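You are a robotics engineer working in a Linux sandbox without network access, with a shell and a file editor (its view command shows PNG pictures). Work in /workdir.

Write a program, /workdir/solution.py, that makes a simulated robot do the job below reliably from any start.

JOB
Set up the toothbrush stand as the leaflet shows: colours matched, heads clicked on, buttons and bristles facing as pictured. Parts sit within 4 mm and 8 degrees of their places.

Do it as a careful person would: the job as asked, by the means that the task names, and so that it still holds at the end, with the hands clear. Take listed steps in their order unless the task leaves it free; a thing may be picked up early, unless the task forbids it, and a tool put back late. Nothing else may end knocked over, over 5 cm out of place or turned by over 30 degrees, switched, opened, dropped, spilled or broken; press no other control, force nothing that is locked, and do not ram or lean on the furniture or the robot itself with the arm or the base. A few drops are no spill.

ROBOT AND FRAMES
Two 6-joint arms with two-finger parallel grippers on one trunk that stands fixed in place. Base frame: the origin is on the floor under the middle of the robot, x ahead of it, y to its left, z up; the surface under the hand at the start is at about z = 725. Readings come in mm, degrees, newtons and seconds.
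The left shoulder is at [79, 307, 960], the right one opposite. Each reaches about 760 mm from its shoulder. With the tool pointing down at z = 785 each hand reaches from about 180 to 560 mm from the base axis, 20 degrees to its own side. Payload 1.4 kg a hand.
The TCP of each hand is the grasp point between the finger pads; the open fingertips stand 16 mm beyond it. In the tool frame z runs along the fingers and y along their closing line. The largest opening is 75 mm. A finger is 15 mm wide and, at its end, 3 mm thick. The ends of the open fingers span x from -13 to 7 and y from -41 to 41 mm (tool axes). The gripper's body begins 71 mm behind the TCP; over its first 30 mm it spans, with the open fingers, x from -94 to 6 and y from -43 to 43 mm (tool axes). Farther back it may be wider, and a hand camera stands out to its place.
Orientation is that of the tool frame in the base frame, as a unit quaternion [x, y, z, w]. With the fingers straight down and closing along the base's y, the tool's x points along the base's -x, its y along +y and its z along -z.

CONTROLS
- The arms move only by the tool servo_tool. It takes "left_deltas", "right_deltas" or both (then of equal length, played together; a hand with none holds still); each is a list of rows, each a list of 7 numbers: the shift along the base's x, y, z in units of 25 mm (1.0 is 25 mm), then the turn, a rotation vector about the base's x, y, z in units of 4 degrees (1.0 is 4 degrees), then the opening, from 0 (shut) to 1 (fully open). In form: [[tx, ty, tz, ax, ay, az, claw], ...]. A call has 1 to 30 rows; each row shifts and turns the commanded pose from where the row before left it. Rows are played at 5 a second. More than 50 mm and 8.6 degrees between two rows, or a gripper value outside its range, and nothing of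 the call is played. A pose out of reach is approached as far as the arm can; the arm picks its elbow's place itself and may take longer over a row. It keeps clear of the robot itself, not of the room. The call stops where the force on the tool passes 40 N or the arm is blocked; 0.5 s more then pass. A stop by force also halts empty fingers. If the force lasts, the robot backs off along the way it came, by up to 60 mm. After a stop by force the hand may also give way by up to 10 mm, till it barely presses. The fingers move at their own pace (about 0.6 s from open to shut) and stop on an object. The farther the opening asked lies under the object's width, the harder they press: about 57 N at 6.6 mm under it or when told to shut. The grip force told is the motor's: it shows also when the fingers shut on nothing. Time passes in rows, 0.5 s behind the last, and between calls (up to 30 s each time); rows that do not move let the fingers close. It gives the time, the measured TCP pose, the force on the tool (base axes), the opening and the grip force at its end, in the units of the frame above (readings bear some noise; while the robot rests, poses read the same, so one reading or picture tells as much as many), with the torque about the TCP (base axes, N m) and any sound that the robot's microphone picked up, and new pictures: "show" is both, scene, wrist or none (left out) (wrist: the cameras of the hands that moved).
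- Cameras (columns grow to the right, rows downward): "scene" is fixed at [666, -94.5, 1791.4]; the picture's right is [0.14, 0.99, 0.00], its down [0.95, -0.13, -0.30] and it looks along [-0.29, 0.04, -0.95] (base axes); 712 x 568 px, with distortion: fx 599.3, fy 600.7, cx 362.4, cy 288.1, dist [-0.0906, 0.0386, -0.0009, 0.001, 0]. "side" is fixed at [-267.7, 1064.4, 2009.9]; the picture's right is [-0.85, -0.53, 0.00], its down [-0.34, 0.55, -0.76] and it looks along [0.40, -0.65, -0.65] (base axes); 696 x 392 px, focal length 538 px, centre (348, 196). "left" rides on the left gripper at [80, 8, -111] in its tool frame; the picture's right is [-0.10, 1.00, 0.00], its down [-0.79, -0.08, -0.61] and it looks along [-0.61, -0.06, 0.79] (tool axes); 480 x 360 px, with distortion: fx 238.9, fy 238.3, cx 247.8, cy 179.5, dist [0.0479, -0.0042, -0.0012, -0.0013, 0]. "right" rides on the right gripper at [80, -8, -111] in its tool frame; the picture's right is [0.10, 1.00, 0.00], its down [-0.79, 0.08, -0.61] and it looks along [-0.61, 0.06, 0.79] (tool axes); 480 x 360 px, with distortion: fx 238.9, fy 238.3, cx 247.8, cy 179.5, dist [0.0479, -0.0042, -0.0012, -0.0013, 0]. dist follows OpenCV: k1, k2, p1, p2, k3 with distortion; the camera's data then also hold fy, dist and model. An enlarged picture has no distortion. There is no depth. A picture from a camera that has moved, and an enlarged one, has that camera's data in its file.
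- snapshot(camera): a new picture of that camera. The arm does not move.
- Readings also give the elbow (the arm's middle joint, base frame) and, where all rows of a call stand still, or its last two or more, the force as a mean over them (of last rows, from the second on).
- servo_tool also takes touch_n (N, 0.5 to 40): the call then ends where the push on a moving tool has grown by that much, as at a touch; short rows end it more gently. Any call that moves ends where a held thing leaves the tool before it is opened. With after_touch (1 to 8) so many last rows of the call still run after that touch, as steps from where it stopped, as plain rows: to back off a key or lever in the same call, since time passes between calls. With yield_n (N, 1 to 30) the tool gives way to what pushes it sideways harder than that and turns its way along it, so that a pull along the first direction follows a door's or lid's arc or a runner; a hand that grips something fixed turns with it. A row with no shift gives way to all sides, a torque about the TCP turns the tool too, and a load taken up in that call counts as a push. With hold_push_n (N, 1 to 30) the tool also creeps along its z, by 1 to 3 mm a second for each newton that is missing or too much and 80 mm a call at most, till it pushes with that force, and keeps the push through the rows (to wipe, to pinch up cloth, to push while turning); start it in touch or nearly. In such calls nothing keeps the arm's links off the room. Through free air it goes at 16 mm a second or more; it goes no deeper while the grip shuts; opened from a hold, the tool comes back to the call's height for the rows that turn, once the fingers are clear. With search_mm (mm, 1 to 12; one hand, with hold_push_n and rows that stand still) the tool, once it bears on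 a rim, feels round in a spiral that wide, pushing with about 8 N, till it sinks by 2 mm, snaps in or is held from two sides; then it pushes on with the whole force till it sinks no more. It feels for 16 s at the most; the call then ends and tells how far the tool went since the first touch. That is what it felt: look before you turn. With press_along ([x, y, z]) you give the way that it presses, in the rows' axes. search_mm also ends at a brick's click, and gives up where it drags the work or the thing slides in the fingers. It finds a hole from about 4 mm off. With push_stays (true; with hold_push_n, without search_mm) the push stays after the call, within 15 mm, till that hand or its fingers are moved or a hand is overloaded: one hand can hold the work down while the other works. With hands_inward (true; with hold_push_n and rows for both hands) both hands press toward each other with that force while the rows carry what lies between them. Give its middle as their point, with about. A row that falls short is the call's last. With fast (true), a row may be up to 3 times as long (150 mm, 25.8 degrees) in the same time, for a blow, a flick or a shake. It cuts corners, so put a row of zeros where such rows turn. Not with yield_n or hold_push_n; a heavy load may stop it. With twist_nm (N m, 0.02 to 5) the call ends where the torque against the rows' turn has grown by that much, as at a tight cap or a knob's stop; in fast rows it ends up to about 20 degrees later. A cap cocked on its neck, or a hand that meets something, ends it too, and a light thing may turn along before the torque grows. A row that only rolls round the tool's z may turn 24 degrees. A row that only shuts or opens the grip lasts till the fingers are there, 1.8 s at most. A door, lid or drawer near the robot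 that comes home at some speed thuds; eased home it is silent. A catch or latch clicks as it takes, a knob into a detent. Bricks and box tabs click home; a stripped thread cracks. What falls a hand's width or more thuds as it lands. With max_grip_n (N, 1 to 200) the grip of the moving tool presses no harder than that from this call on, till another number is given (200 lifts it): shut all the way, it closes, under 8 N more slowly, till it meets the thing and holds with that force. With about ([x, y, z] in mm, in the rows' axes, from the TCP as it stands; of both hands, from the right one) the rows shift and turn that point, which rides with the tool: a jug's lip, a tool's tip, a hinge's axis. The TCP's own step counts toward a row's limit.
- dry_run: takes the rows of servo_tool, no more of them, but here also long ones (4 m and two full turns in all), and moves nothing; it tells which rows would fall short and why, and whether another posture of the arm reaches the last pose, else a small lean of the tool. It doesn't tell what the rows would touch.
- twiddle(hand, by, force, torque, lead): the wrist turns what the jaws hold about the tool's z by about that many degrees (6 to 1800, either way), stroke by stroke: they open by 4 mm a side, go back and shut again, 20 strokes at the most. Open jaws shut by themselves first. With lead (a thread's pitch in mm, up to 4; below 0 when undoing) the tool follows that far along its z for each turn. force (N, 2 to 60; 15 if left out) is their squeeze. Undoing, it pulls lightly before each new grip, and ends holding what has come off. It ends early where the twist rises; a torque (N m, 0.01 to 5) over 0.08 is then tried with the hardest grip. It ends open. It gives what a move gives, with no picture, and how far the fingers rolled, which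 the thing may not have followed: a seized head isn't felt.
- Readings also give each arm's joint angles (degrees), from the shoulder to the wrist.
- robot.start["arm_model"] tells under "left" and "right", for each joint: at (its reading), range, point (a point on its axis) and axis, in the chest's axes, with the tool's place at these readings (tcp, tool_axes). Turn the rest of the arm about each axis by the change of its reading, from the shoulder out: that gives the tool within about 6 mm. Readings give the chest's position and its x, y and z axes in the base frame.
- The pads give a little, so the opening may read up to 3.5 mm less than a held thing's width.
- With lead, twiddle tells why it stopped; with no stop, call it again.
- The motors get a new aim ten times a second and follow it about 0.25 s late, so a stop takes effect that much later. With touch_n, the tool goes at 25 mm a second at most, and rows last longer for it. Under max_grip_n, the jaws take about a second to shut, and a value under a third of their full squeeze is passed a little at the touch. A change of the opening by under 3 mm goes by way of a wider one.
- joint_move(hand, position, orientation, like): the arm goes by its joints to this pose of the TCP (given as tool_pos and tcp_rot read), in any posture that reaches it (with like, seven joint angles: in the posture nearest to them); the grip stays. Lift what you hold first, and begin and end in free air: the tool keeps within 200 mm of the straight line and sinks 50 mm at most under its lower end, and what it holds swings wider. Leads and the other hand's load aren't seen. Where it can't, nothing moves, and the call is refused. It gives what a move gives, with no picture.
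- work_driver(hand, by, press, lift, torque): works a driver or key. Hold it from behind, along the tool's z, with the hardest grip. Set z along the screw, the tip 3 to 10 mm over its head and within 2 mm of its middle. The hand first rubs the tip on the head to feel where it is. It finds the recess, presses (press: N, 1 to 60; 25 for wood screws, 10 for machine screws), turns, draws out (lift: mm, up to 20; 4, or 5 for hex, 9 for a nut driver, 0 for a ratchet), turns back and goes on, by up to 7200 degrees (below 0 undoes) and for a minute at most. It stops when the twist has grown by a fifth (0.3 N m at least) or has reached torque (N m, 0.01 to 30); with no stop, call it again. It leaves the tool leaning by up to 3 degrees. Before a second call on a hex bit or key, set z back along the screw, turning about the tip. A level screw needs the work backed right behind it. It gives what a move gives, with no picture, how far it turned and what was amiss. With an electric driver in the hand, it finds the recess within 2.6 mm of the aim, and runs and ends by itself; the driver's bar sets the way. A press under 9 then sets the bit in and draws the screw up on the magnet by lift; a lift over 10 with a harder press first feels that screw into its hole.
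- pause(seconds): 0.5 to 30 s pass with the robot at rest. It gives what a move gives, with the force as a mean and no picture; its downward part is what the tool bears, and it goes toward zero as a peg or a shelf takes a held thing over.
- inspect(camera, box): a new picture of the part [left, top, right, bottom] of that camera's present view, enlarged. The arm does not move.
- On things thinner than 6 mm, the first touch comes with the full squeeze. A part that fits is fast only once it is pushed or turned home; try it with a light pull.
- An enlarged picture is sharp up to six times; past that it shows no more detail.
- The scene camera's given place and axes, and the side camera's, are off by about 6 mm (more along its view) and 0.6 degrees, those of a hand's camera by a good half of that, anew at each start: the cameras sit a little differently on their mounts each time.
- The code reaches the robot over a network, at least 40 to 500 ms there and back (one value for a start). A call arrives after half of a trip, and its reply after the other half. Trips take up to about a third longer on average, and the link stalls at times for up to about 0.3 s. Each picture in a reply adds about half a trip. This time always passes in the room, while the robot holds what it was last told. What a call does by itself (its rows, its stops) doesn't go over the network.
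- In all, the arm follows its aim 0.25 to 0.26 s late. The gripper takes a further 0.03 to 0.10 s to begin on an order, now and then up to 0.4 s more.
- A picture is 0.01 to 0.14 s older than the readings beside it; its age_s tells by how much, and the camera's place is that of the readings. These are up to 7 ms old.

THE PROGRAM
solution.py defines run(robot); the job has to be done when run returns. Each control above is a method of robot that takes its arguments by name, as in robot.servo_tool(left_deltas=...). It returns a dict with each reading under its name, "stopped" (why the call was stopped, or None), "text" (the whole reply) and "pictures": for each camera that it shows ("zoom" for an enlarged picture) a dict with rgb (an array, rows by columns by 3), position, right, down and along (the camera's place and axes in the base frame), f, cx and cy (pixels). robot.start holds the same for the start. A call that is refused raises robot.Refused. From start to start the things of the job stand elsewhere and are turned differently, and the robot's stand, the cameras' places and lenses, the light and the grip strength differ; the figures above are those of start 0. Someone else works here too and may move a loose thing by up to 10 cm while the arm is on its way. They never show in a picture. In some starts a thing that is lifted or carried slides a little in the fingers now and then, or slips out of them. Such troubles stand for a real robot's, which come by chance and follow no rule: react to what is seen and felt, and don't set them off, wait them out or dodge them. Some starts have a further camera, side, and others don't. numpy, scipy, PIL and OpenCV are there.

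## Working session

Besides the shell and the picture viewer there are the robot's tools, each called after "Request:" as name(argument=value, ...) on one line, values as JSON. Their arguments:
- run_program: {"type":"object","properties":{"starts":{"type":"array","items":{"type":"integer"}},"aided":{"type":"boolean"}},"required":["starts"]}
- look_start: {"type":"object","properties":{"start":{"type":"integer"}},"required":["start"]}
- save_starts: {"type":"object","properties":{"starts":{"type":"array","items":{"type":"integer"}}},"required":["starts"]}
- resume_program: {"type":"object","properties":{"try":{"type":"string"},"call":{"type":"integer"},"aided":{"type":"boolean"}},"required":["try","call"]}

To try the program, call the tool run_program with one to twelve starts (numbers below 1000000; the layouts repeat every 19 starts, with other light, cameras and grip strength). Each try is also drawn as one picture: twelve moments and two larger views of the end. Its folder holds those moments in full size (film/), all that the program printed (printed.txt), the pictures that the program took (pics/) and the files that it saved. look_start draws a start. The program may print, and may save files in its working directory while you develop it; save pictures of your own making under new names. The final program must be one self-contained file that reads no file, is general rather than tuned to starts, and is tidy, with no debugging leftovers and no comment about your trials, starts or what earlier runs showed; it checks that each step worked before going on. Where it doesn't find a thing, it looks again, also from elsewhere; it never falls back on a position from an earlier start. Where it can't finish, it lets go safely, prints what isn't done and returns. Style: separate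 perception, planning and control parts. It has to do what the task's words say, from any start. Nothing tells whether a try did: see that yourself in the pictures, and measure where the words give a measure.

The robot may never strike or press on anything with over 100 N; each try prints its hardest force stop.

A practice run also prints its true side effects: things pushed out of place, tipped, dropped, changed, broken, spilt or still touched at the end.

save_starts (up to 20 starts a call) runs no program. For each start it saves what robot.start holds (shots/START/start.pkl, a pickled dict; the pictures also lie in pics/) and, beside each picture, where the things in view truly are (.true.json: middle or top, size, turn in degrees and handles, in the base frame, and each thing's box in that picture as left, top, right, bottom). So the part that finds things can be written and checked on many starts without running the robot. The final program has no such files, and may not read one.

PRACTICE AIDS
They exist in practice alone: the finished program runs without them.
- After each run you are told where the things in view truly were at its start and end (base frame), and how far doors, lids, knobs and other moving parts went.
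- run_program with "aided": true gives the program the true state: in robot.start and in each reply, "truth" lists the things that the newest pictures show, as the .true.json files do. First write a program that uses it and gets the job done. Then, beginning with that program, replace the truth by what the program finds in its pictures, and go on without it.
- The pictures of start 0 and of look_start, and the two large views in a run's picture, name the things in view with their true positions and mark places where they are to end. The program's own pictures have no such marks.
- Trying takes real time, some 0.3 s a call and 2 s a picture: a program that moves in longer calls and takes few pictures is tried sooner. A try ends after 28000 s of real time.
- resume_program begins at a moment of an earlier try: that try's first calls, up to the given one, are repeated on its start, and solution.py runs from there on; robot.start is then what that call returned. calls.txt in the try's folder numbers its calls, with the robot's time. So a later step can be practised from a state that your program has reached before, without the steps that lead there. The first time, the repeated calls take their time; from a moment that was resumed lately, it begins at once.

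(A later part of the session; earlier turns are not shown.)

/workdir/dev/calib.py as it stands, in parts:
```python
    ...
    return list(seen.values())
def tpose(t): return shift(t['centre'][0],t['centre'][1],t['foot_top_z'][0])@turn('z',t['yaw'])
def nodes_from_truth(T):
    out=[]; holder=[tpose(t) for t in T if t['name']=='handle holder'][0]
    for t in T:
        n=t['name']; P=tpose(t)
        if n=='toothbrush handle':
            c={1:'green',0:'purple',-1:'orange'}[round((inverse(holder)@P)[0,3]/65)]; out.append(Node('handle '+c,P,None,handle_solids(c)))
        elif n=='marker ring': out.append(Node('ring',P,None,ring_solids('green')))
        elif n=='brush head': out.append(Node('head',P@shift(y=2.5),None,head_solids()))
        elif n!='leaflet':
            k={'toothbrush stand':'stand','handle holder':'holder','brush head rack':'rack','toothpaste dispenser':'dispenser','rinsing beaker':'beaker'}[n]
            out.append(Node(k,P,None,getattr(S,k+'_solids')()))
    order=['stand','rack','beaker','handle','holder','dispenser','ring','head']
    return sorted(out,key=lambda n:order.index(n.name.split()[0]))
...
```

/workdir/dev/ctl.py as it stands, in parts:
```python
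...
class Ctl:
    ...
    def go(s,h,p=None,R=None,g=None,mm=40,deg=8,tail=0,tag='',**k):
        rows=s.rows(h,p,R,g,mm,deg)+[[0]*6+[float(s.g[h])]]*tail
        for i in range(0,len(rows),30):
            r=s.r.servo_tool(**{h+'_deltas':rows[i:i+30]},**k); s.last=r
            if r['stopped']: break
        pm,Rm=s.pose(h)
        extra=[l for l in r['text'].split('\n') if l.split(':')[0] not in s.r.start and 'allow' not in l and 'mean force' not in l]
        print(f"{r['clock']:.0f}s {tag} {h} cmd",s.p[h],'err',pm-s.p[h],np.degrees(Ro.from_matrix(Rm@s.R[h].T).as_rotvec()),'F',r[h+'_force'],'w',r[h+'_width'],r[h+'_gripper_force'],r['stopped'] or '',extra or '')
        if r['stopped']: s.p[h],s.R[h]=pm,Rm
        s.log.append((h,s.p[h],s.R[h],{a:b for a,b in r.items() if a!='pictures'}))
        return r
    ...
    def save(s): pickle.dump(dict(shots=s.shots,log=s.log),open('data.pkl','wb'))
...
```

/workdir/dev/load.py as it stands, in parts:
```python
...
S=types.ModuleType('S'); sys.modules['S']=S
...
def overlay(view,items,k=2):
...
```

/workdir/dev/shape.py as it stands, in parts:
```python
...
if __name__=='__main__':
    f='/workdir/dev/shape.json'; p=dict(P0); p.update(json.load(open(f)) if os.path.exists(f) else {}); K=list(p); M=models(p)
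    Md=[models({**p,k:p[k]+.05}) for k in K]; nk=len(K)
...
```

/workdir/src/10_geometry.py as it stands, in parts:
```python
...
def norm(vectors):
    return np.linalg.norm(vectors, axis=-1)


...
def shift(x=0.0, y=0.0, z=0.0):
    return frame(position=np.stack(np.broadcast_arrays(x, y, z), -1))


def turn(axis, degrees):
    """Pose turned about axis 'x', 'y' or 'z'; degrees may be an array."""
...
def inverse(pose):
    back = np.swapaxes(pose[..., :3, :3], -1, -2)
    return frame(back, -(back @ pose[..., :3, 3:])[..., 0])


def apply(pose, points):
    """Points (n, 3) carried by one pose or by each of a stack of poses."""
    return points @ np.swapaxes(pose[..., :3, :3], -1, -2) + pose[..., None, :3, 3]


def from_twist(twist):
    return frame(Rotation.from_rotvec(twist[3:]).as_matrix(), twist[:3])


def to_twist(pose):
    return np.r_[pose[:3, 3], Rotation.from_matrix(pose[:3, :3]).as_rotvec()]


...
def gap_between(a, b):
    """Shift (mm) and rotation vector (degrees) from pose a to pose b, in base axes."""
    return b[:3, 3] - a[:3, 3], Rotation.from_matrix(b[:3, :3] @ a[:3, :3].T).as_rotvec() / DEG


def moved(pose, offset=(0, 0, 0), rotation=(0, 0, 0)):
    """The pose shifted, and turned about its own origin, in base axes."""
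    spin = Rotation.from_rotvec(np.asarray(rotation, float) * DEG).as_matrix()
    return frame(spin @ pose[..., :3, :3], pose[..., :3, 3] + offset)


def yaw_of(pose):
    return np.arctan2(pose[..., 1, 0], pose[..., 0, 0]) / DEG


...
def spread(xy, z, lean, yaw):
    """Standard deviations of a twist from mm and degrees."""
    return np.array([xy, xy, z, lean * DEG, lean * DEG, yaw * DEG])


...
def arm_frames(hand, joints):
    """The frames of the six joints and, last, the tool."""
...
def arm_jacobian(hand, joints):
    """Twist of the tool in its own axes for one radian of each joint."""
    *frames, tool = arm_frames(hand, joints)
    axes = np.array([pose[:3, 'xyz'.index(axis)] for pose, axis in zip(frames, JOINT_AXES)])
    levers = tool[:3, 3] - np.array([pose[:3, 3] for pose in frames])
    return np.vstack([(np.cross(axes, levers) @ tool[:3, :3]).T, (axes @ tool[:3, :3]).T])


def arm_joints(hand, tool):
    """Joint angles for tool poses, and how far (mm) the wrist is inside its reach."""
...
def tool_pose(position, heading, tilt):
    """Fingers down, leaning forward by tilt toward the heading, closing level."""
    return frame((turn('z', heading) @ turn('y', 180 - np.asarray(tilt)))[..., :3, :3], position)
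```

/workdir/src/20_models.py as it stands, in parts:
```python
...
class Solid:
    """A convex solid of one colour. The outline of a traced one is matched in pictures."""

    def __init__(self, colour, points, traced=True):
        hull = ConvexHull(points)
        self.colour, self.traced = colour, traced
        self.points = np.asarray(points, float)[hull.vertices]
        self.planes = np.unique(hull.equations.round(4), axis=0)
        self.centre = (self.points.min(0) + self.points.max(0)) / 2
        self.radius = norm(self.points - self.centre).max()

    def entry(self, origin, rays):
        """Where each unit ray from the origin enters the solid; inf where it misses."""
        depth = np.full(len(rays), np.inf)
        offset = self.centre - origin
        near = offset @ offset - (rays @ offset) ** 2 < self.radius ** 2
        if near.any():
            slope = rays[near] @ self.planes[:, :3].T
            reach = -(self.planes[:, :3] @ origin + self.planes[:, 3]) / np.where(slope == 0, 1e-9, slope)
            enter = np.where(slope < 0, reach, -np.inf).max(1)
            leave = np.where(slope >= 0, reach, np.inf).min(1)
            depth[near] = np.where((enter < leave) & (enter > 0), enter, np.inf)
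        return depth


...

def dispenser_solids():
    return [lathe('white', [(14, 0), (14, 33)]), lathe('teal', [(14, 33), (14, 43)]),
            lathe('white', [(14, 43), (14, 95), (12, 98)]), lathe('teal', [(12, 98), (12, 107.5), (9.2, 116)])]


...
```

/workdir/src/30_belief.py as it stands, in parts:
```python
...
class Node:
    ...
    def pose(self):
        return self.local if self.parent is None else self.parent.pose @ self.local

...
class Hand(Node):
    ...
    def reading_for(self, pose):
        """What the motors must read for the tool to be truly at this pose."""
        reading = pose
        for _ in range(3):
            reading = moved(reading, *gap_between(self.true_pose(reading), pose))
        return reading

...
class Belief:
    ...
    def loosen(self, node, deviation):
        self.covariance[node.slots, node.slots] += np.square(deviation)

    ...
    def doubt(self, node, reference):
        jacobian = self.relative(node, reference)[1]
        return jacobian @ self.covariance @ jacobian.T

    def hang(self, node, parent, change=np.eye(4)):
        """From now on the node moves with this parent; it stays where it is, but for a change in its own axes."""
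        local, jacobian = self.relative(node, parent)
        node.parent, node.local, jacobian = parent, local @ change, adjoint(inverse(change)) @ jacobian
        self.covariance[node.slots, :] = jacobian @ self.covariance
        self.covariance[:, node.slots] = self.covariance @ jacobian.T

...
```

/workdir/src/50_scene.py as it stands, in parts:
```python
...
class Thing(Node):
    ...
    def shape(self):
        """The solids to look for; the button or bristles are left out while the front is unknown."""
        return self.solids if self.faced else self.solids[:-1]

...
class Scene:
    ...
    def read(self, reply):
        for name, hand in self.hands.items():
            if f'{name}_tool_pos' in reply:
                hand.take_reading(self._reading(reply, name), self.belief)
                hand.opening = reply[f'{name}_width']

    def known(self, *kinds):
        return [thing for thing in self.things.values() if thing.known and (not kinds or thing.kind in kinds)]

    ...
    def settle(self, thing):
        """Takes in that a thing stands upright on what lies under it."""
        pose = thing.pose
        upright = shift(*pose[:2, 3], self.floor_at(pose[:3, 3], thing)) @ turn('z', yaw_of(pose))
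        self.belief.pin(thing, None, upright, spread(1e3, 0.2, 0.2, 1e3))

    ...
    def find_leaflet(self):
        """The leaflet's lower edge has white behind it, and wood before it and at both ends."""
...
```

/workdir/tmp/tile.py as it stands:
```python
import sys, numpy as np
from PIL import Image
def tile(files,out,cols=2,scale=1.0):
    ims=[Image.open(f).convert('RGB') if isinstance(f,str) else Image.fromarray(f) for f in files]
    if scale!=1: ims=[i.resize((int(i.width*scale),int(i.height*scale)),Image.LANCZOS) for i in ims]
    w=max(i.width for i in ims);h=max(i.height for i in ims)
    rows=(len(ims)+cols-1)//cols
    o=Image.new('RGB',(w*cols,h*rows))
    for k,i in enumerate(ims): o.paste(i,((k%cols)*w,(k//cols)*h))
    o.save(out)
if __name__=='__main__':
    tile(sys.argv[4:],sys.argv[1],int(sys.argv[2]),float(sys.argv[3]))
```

View /workdir/tmp/a.png

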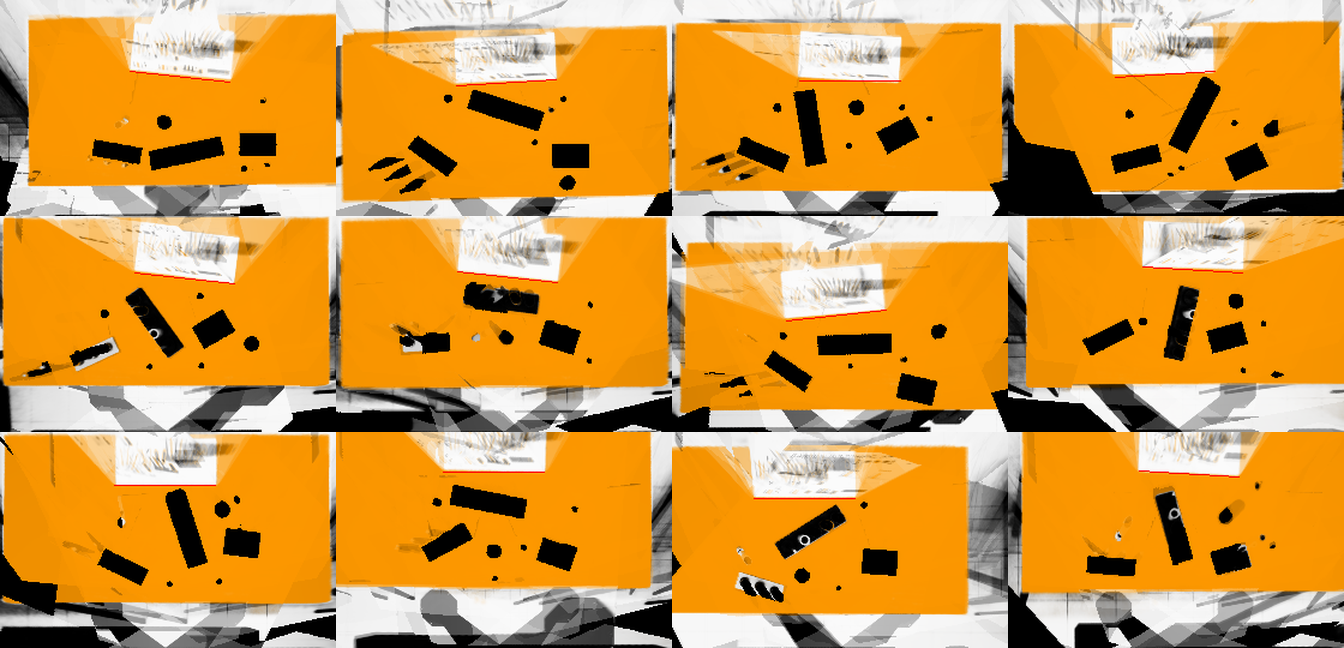

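```bash
cd /workdir && cat > src/70_driver.py <<'E'
# =====================================================================
# Control, part 1: the driver turns true tool poses into rows, and hands
# every reply to the scene.
# =====================================================================

OPEN, SHUT = 75.0, 0.0
STIFFNESS = np.array([80, 80, 80, 10, 10, 10]) * 1000.0     # of the joints, N mm per radian


class Driver:
    def __init__(self, robot, scene):
        self.robot, self.scene, self.reply = robot, scene, robot.start
        self.aim = {name: hand.reading for name, hand in scene.hands.items()}
        self.trail = {name: (np.zeros(3), np.zeros(3)) for name in HANDS}   # from reading to aim, in free air
        self.claw = {name: hand.opening for name, hand in scene.hands.items()}

    def aim_for(self, name, pose, force=None):
        """The command that brings the tool to a true pose, pushing with a force (N, base axes) at its origin."""
        reading = self.scene.hands[name].reading_for(pose)
        if force is not None:
            joints = arm_joints(name, reading)[0]
            torques = arm_jacobian(name, joints)[:3].T @ (reading[:3, :3].T @ force)
            reading = arm_frames(name, joints + torques / STIFFNESS / DEG)[-1]
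        return moved(reading, *self.trail[name])

    def _rows(self, name, aims, pace):
        rows, claw = [], float(np.clip(self.claw[name] / OPEN, 0, 1))
        for aim in aims:
            offset, rotation = gap_between(self.aim[name], aim)
            count = int(max(norm(offset) / pace, norm(rotation) / np.clip(pace / 4, 2, 8)) + 0.999) or 1
            rows += [[*map(float, offset / count / 25), *map(float, rotation / count / 4), claw]] * count
            self.aim[name] = aim
        return rows + [[0.0] * 6 + [claw]]

    def play(self, aims, pace, free=True, **options):
        """Plays the aims of one hand or both; returns why the robot stopped, or None."""
        rows = {name: self._rows(name, path, pace) for name, path in aims.items()}
        length = max(map(len, rows.values()))
        rows = {name: part + part[-1:] * (length - len(part)) for name, part in rows.items()}
        for first in range(0, length, 30):
            self.reply = self.robot.servo_tool(
                **{f'{name}_deltas': part[first:first + 30] for name, part in rows.items()}, **options)
            self.scene.read(self.reply)
            if self.reply['stopped']:
                break
        for name in aims:
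            reading = self.scene.hands[name].reading
            if self.reply['stopped']:
                self.aim[name] = moved(reading, *self.trail[name])
            elif free:
                self.trail[name] = gap_between(reading, self.aim[name])
        return self.reply['stopped']

    def move(self, name, poses, pace=35.0, **options):
        return self.play({name: [self.aim_for(name, pose) for pose in poses]}, pace, **options)

    def grip(self, name, opening, **options):
        self.claw[name] = opening
        self.play({name: []}, 1.0, free=False, **options)
        return self.scene.hands[name].opening

    def look(self, camera, search=True):
        reply = self.robot.snapshot(camera=camera)
        self.scene.lenses[camera] = picture = reply['pictures'][camera]
        return self.scene.see(camera, picture, search=search)

    def look_closely(self, camera, points):
        """An enlarged picture of these points, if the camera has them in view."""
        lens = self.scene.lenses[camera]
        seen = apply(inverse(self.scene.cameras[camera].pose), points)
        if seen[:, 2].min() < 20:
            return None
        pixels = (lens['cx'], lens['cy']) + lens['f'] * seen[:, :2] / seen[:, 2:]
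        size = np.array(lens['rgb'].shape[1::-1])
        middle = (pixels.min(0) + pixels.max(0)) / 2
        half = size * np.clip((np.ptp(pixels, axis=0) / size).max() / 2 + 0.03, 1 / 12, 1 / 3)
        if (middle < 0).any() or (middle > size).any():
            return None
        middle = middle.clip(half, size - half)
        reply = self.robot.inspect(camera=camera, box=[int(v) for v in (*(middle - half), *(middle + half))])
        return self.scene.see(camera, reply['pictures']['zoom'], enlarged=True, search=False)


E
cat > dev/harness.py <<'E'
"Development wrapper: records calls, draws overlays, logs."
import sys; sys.path.insert(0,'/workdir/dev')
from load import *
import time,traceback,builtins
class Rec:
    def __init__(s,robot):
        s.r=robot; s.start=robot.start; s.Refused=robot.Refused; s.f=open('calls.pkl','wb'); s.n=0; s.truth={}; s.last=robot.start
        s._keep('start',{},robot.start)
    def _keep(s,name,k,r):
        q=dict(r); q['pictures']={c:dict(p,rgb=cv2.imencode('.png',p['rgb'])[1]) for c,p in (r.get('pictures') or {}).items()}
        pickle.dump((name,k,q),s.f); s.f.flush()
    def __getattr__(s,name):
        def call(**k):
            r=getattr(s.r,name)(**k); s.n+=1; s._keep(name,k,r); s.last=r
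            if name=='servo_tool':
                extra=[l for l in r['text'].split('\n') if l.split(':')[0] not in s.start and 'allow' not in l and 'mean force' not in l and not l.startswith('truth')]
                if extra or r['stopped']: log('   !!',r['stopped'] or '',extra)
            return r
        return call
class Replay:
    class Refused(Exception): pass
    class End(BaseException): pass
    def __init__(s,folder):
        s.f=open(folder+'/calls.pkl','rb'); s.n=0; s.start=s.last=s._next('start')
    def _next(s,name):
        try: n,k,r=pickle.load(s.f)
        except EOFError: raise s.End('end')
        if n!=name: raise s.End(f'deviates at {s.n}: {name} for {n}')
        for p in r['pictures'].values(): p['rgb']=cv2.imdecode(p['rgb'],1)
        return r
    def __getattr__(s,name):
        def call(**k): s.n+=1; s.last=s._next(name); return s.last
        return call
G=types.SimpleNamespace(robot=None,file=None,matches=[],draw=True,verbose=True)
def log(*a):
    r=G.robot; print(f"[{r.n} {r.last.get('clock',0):.0f}s]",*a,file=G.file,flush=True)
def patch():
    M=S.Match; follow=S.Scene._follow; see=S.Scene.see
    class Spy(M):
        def __init__(m,view,solids,pose,doubt,others):
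            M.__init__(m,view,solids,pose,doubt,others); m.pose=pose@from_twist(m.twist); G.matches.append(m)
    S.Match=Spy
    def f(sc,view,thing):
        G.matches=[]; follow(sc,view,thing)
        ms=[m for m in G.matches if m.count]
        if ms:
            m=max(ms,key=lambda m:m.support); G.items.append((m,m.pose))
            G.notes.append(f"{(thing.label or '')[:2]}{thing.kind[:4]}:{m.count}/{m.support:.2f}/{m.surprise:.0f}"+('w' if m is not ms[0] else '')+('' if thing.seen==sc.count else ' MISS' if thing.missed==sc.count else ' -'))
    S.Scene._follow=f
    def s(sc,name,picture,enlarged=False,**k):
        G.items=[];G.notes=[]; v=see(sc,name,picture,enlarged,**k)
        if v is not None:
            if G.verbose: log('      see',name,'z' if enlarged else '',' '.join(G.notes))
            if G.draw: Image.fromarray(overlay(v,G.items,1.5 if not enlarged else 1)).save(f'ov/{G.robot.n:04d}_{name}.jpg',quality=88)
        return v
    S.Scene.see=s
def begin(robot):
    G.robot=robot if isinstance(robot,Replay) else Rec(robot); G.file=open('log.txt','w'); os.makedirs('ov',exist_ok=True); patch(); return G.robot
def true_of(thing,reply=None):
    key={'stand':'toothbrush stand','holder':'handle holder','rack':'brush head rack','dispenser':'toothpaste dispenser','beaker':'rinsing beaker','handle':'toothbrush handle','ring':'marker ring','head':'brush head'}[thing.kind]
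    T=(reply or G.robot.last).get('truth') or []
    T=T['things'] if isinstance(T,dict) else T
    c=[t for t in T if t['name']==key]
    if not c: return None
    t=min(c,key=lambda t:norm(np.array(t['centre'])-apply(thing.pose,thing.solids[0].centre[None])[0]))
    return {k:t[k] for k in ('centre','yaw','tilt','foot_top_z')}
E
cat > solution.py <<'E'
import sys; sys.path.insert(0,'/workdir/dev')
from harness import *
def run(robot):
    robot=begin(robot)
    try: job(robot)
    except Exception: log(traceback.format_exc()); print(traceback.format_exc())
def job(robot):
    sc=S.Scene(robot.start); d=S.Driver(robot,sc); B=sc.belief; T=sc.things
    for n in ('scene','left','right'): sc.see(n,robot.start['pictures'][n])
    d.claw=dict(left=0,right=0)
    def both(x,y,z,hd,t): d.play({h:[d.aim_for(h,tool_pose((x,k*y,z),k*hd,t))] for h,k in (('left',1),('right',-1))},35)
    for p in [(330,150,1000,-25,5),(300,380,1000,10,0),(321,300,1020,0,20)]:
        both(*p); d.look('left'); d.look('right')
    d.look('scene'); sc.find_leaflet()
    for t in sc.known('handle'): sc.settle(t)
    log([t.name for t in T.values() if t.lost])
    def rel(a,b,target):
        P=inverse(b.pose@target)@a.pose; C=np.sqrt(np.diag(B.doubt(a,b)))
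        return f"rel {P[:3,3]} rot {to_twist(P)[3:]/DEG} sd {C[:3]} {C[3:]/DEG}"
    def state(h): r=d.reply; return f"F {r.get(h+'_mean force') or r[h+'_force']} M {r[h+'_moment']} w {r[h+'_width']} g {r[h+'_gripper_force']} lag {np.r_[gap_between(sc.hands[h].reading,d.aim[h])]}"
    def ball(P,zs,r=15): return apply(P,np.array([(x,y,z) for x in(-r,r) for y in (-r,r) for z in zs]))
    def up(h,z=990):
        P=sc.hands[h].pose; return moved(P,(0,0,max(0,z-P[2,3])))
    def over(h,P,z):
        H=sc.hands[h]; A=up(h,z); Bp=moved(P,(0,0,max(0,z-P[2,3]))); qa,qb=arm_joints(h,A)[0],arm_joints(h,Bp)[0]
        n=int(max(norm(A[:3,3]-Bp[:3,3])/25,np.abs(qa-qb).max()/5))+1
        d.move(h,[A]+[arm_frames(h,qa+(qb-qa)*k/n)[-1] for k in range(1,n+1)]+[P])
    def align(h,goal,focus,tol,tries=4,wide=True,say=None):
        H=sc.hands[h]
        for i in range(tries):
            if wide and i==0: d.look(h)
            d.look_closely(h,focus())
            o,r=gap_between(H.pose,goal()); log('   align',o,r,say() if say else '')
            if norm(o)<tol and norm(r)<1.2: return
            d.move(h,[goal()],pace=8)
    def pick(h,t,heading,tilt,z,opening,zs,high):
        H=sc.hands[h]; d.claw[h]=opening
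        goal=lambda back=0: moved(tool_pose(t.pose[:3,3]+(0,0,z),heading,tilt)@(shift(-4.5,0,-15) if t.kind=='ring' else np.eye(4)),(0,0,0))@shift(z=-back)
        over(h,goal(75),high); d.look(h); d.move(h,[goal(35)],pace=20)
        align(h,lambda:goal(35),lambda:ball(t.pose,zs),2.)
        d.move(h,[goal()],pace=10); align(h,goal,lambda:ball(t.pose,zs),1.,2,wide=False)
        w=d.grip(h,0); log('gripped',t.name,state(h)); B.hang(t,H); B.loosen(t,spread(1,.5,1,2)); H.held=t
        d.look_closely(h,ball(t.pose,zs)); log('   in hand',t.local[:3,3],true_of(t))
        for k in (8,25): d.move(h,[moved(H.pose,(0,0,k))],pace=8); log('   lift',state(h))
        B.loosen(t,spread(1,1,1,2)); d.look(h); d.look_closely(h,ball(t.pose,zs)); log('   in hand',t.local[:3,3],true_of(t))
    def place(h,t,base,target,clear,zs,high,forces,heading=None,tol=.8):
        H=sc.hands[h]
        if heading is not None:
            a=H.pose[:3,1]; target=target@turn('z',heading-(np.arctan2(a[1],a[0])/DEG-90)+yaw_of(t.pose)-yaw_of(base.pose@target))
        goal=lambda k=0: base.pose@target@shift(z=k)@inverse(t.local)
        focus=lambda: np.vstack([ball(t.pose,zs),ball(base.pose@target,[clear-12])])
        say=lambda: rel(t,base,target)
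        over(h,goal(clear+25),high); B.loosen(t,spread(.5,.5,.5,1)); d.look(h); d.move(h,[goal(clear)],pace=10)
        align(h,lambda:goal(clear),focus,tol,5,say=say)
        d.look_closely('scene',focus()); log('   scene',say())
        for k in (clear/2,0):
            d.move(h,[goal(k)],pace=4,free=False); d.look_closely(h,focus()); log('   down',k,say(),state(h),true_of(t))
        for f in forces:
            d.play({h:[d.aim_for(h,goal(),np.array([0,0,-f]))]},4,free=False); B.loosen(t,spread(.5,1,1,1)); d.look_closely(h,focus()); log('   push',f,say(),state(h),true_of(t))
            if 'click' in d.reply['text']: break
        d.move(h,[goal()],pace=8,free=False)
        d.grip(h,H.opening+20); B.hang(t,base); H.held=None; B.loosen(t,spread(1.5,2,2,3))
        d.move(h,[H.pose@shift(z=-40)],pace=10); d.look(h); d.look_closely(h,ball(t.pose,zs)); log('placed',t.name,say(),true_of(t),true_of(base))
        d.move(h,[H.pose@shift(z=-40)],pace=20)
    st=T['stand']
    for c,hd,tl in (('green',-45,10),('purple',-50,35)):
        t=T[c+' handle']; pick('left',t,hd,tl,88,50,(0,148),960); place('left',t,st,shift(SOCKET_X[c],0,STAND_FLOOR),30,(0,90),990,(3,))
    over('left',tool_pose((300,380,1000),10,10),1000)
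    for c,hd,tl,hd2 in (('green',-20,15,45),('purple',-10,40,25)):
        t=T[c+' ring']; pick('right',t,hd,tl,2,40,(0,8),930); place('right',t,T[c+' handle'],shift(z=SHOULDER_Z),30,(0,8),930,(2,5,10),hd2)
    for n,c,hd,tl in (('first','green',25,15),('third','purple',0,40)):
        t=T[n+' head']; pick('right',t,hd,tl,18,30,(0,71),900); place('right',t,T[c+' handle'],shift(z=NECK_Z),23,(0,71),960,(3,6,10,15,20),tol=.5)
    d.move('right',[up('right',1000)])
E
python3 -c "
import sys; sys.path.insert(0,'dev')
import solution"
```

```text
(no output)
```

Request:
run_program(starts=[0], aided=true)

```text
start 0: the program ran to its end; ended at 473 s after 306 calls; force stops 0; side effects: none; picture: runs/010_start0/film.png
truly, at the start (base frame, mm): toothbrush stand middle [377.0, -76.0, 755.0], turned -78.0 degrees; toothbrush handle middle [374.0, 147.0, 805.0], turned -100.0 degrees; marker ring middle [328.0, -414.0, 729.0], turned -177.0 degrees; toothbrush handle middle [396.0, 275.0, 805.0], turned -100.0 degrees; marker ring middle [310.0, -317.0, 729.0], turned 138.0 degrees; toothbrush handle middle [385.0, 211.0, 805.0], turned -100.0 degrees; marker ring middle [590.0, -397.0, 729.0], turned -113.0 degrees; toothpaste dispenser middle [517.0, 175.0, 783.0], turned -85.0 degrees; rinsing beaker middle [508.0, 14.0, 763.0], turned -155.0 degrees; brush head middle [440.0, -320.0, 768.0], turned -90.0 degrees; brush head middle [440.0, -370.0, 768.0], turned -90.0 degrees; brush head middle [440.0, -420.0, 768.0], turned -90.0 degrees; handle holder middle [385.0, 211.0, 735.0], turned -100.0 degrees; brush head rack middle [415.0, -370.0, 736.0], turned -90.0 degrees
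truly, at the end (base frame, mm): toothbrush stand middle [377.0, -76.0, 755.0], turned -78.0 degrees; toothbrush handle middle [353.0, 38.0, 811.0], turned -75.0 degrees; marker ring middle [353.0, 39.0, 863.0], turned -111.0 degrees; toothbrush handle middle [396.0, 275.0, 805.0], turned -100.0 degrees; marker ring middle [284.0, -397.0, 729.0], turned 150.0 degrees; toothbrush handle middle [375.0, -70.0, 811.0], turned -80.0 degrees; marker ring middle [375.0, -69.0, 863.0], turned -84.0 degrees; toothpaste dispenser middle [517.0, 175.0, 783.0], turned -85.0 degrees; rinsing beaker middle [508.0, 14.0, 763.0], turned -155.0 degrees; brush head middle [302.0, -425.0, 732.0], turned 177.0 degrees; brush head middle [344.0, -336.0, 732.0], turned -130.0 degrees; brush head middle [372.0, -70.0, 903.0], turned -87.0 degrees; handle holder middle [384.0, 211.0, 735.0], turned -100.0 degrees; brush head rack middle [426.0, -368.0, 736.0], turned -91.0 degrees
```

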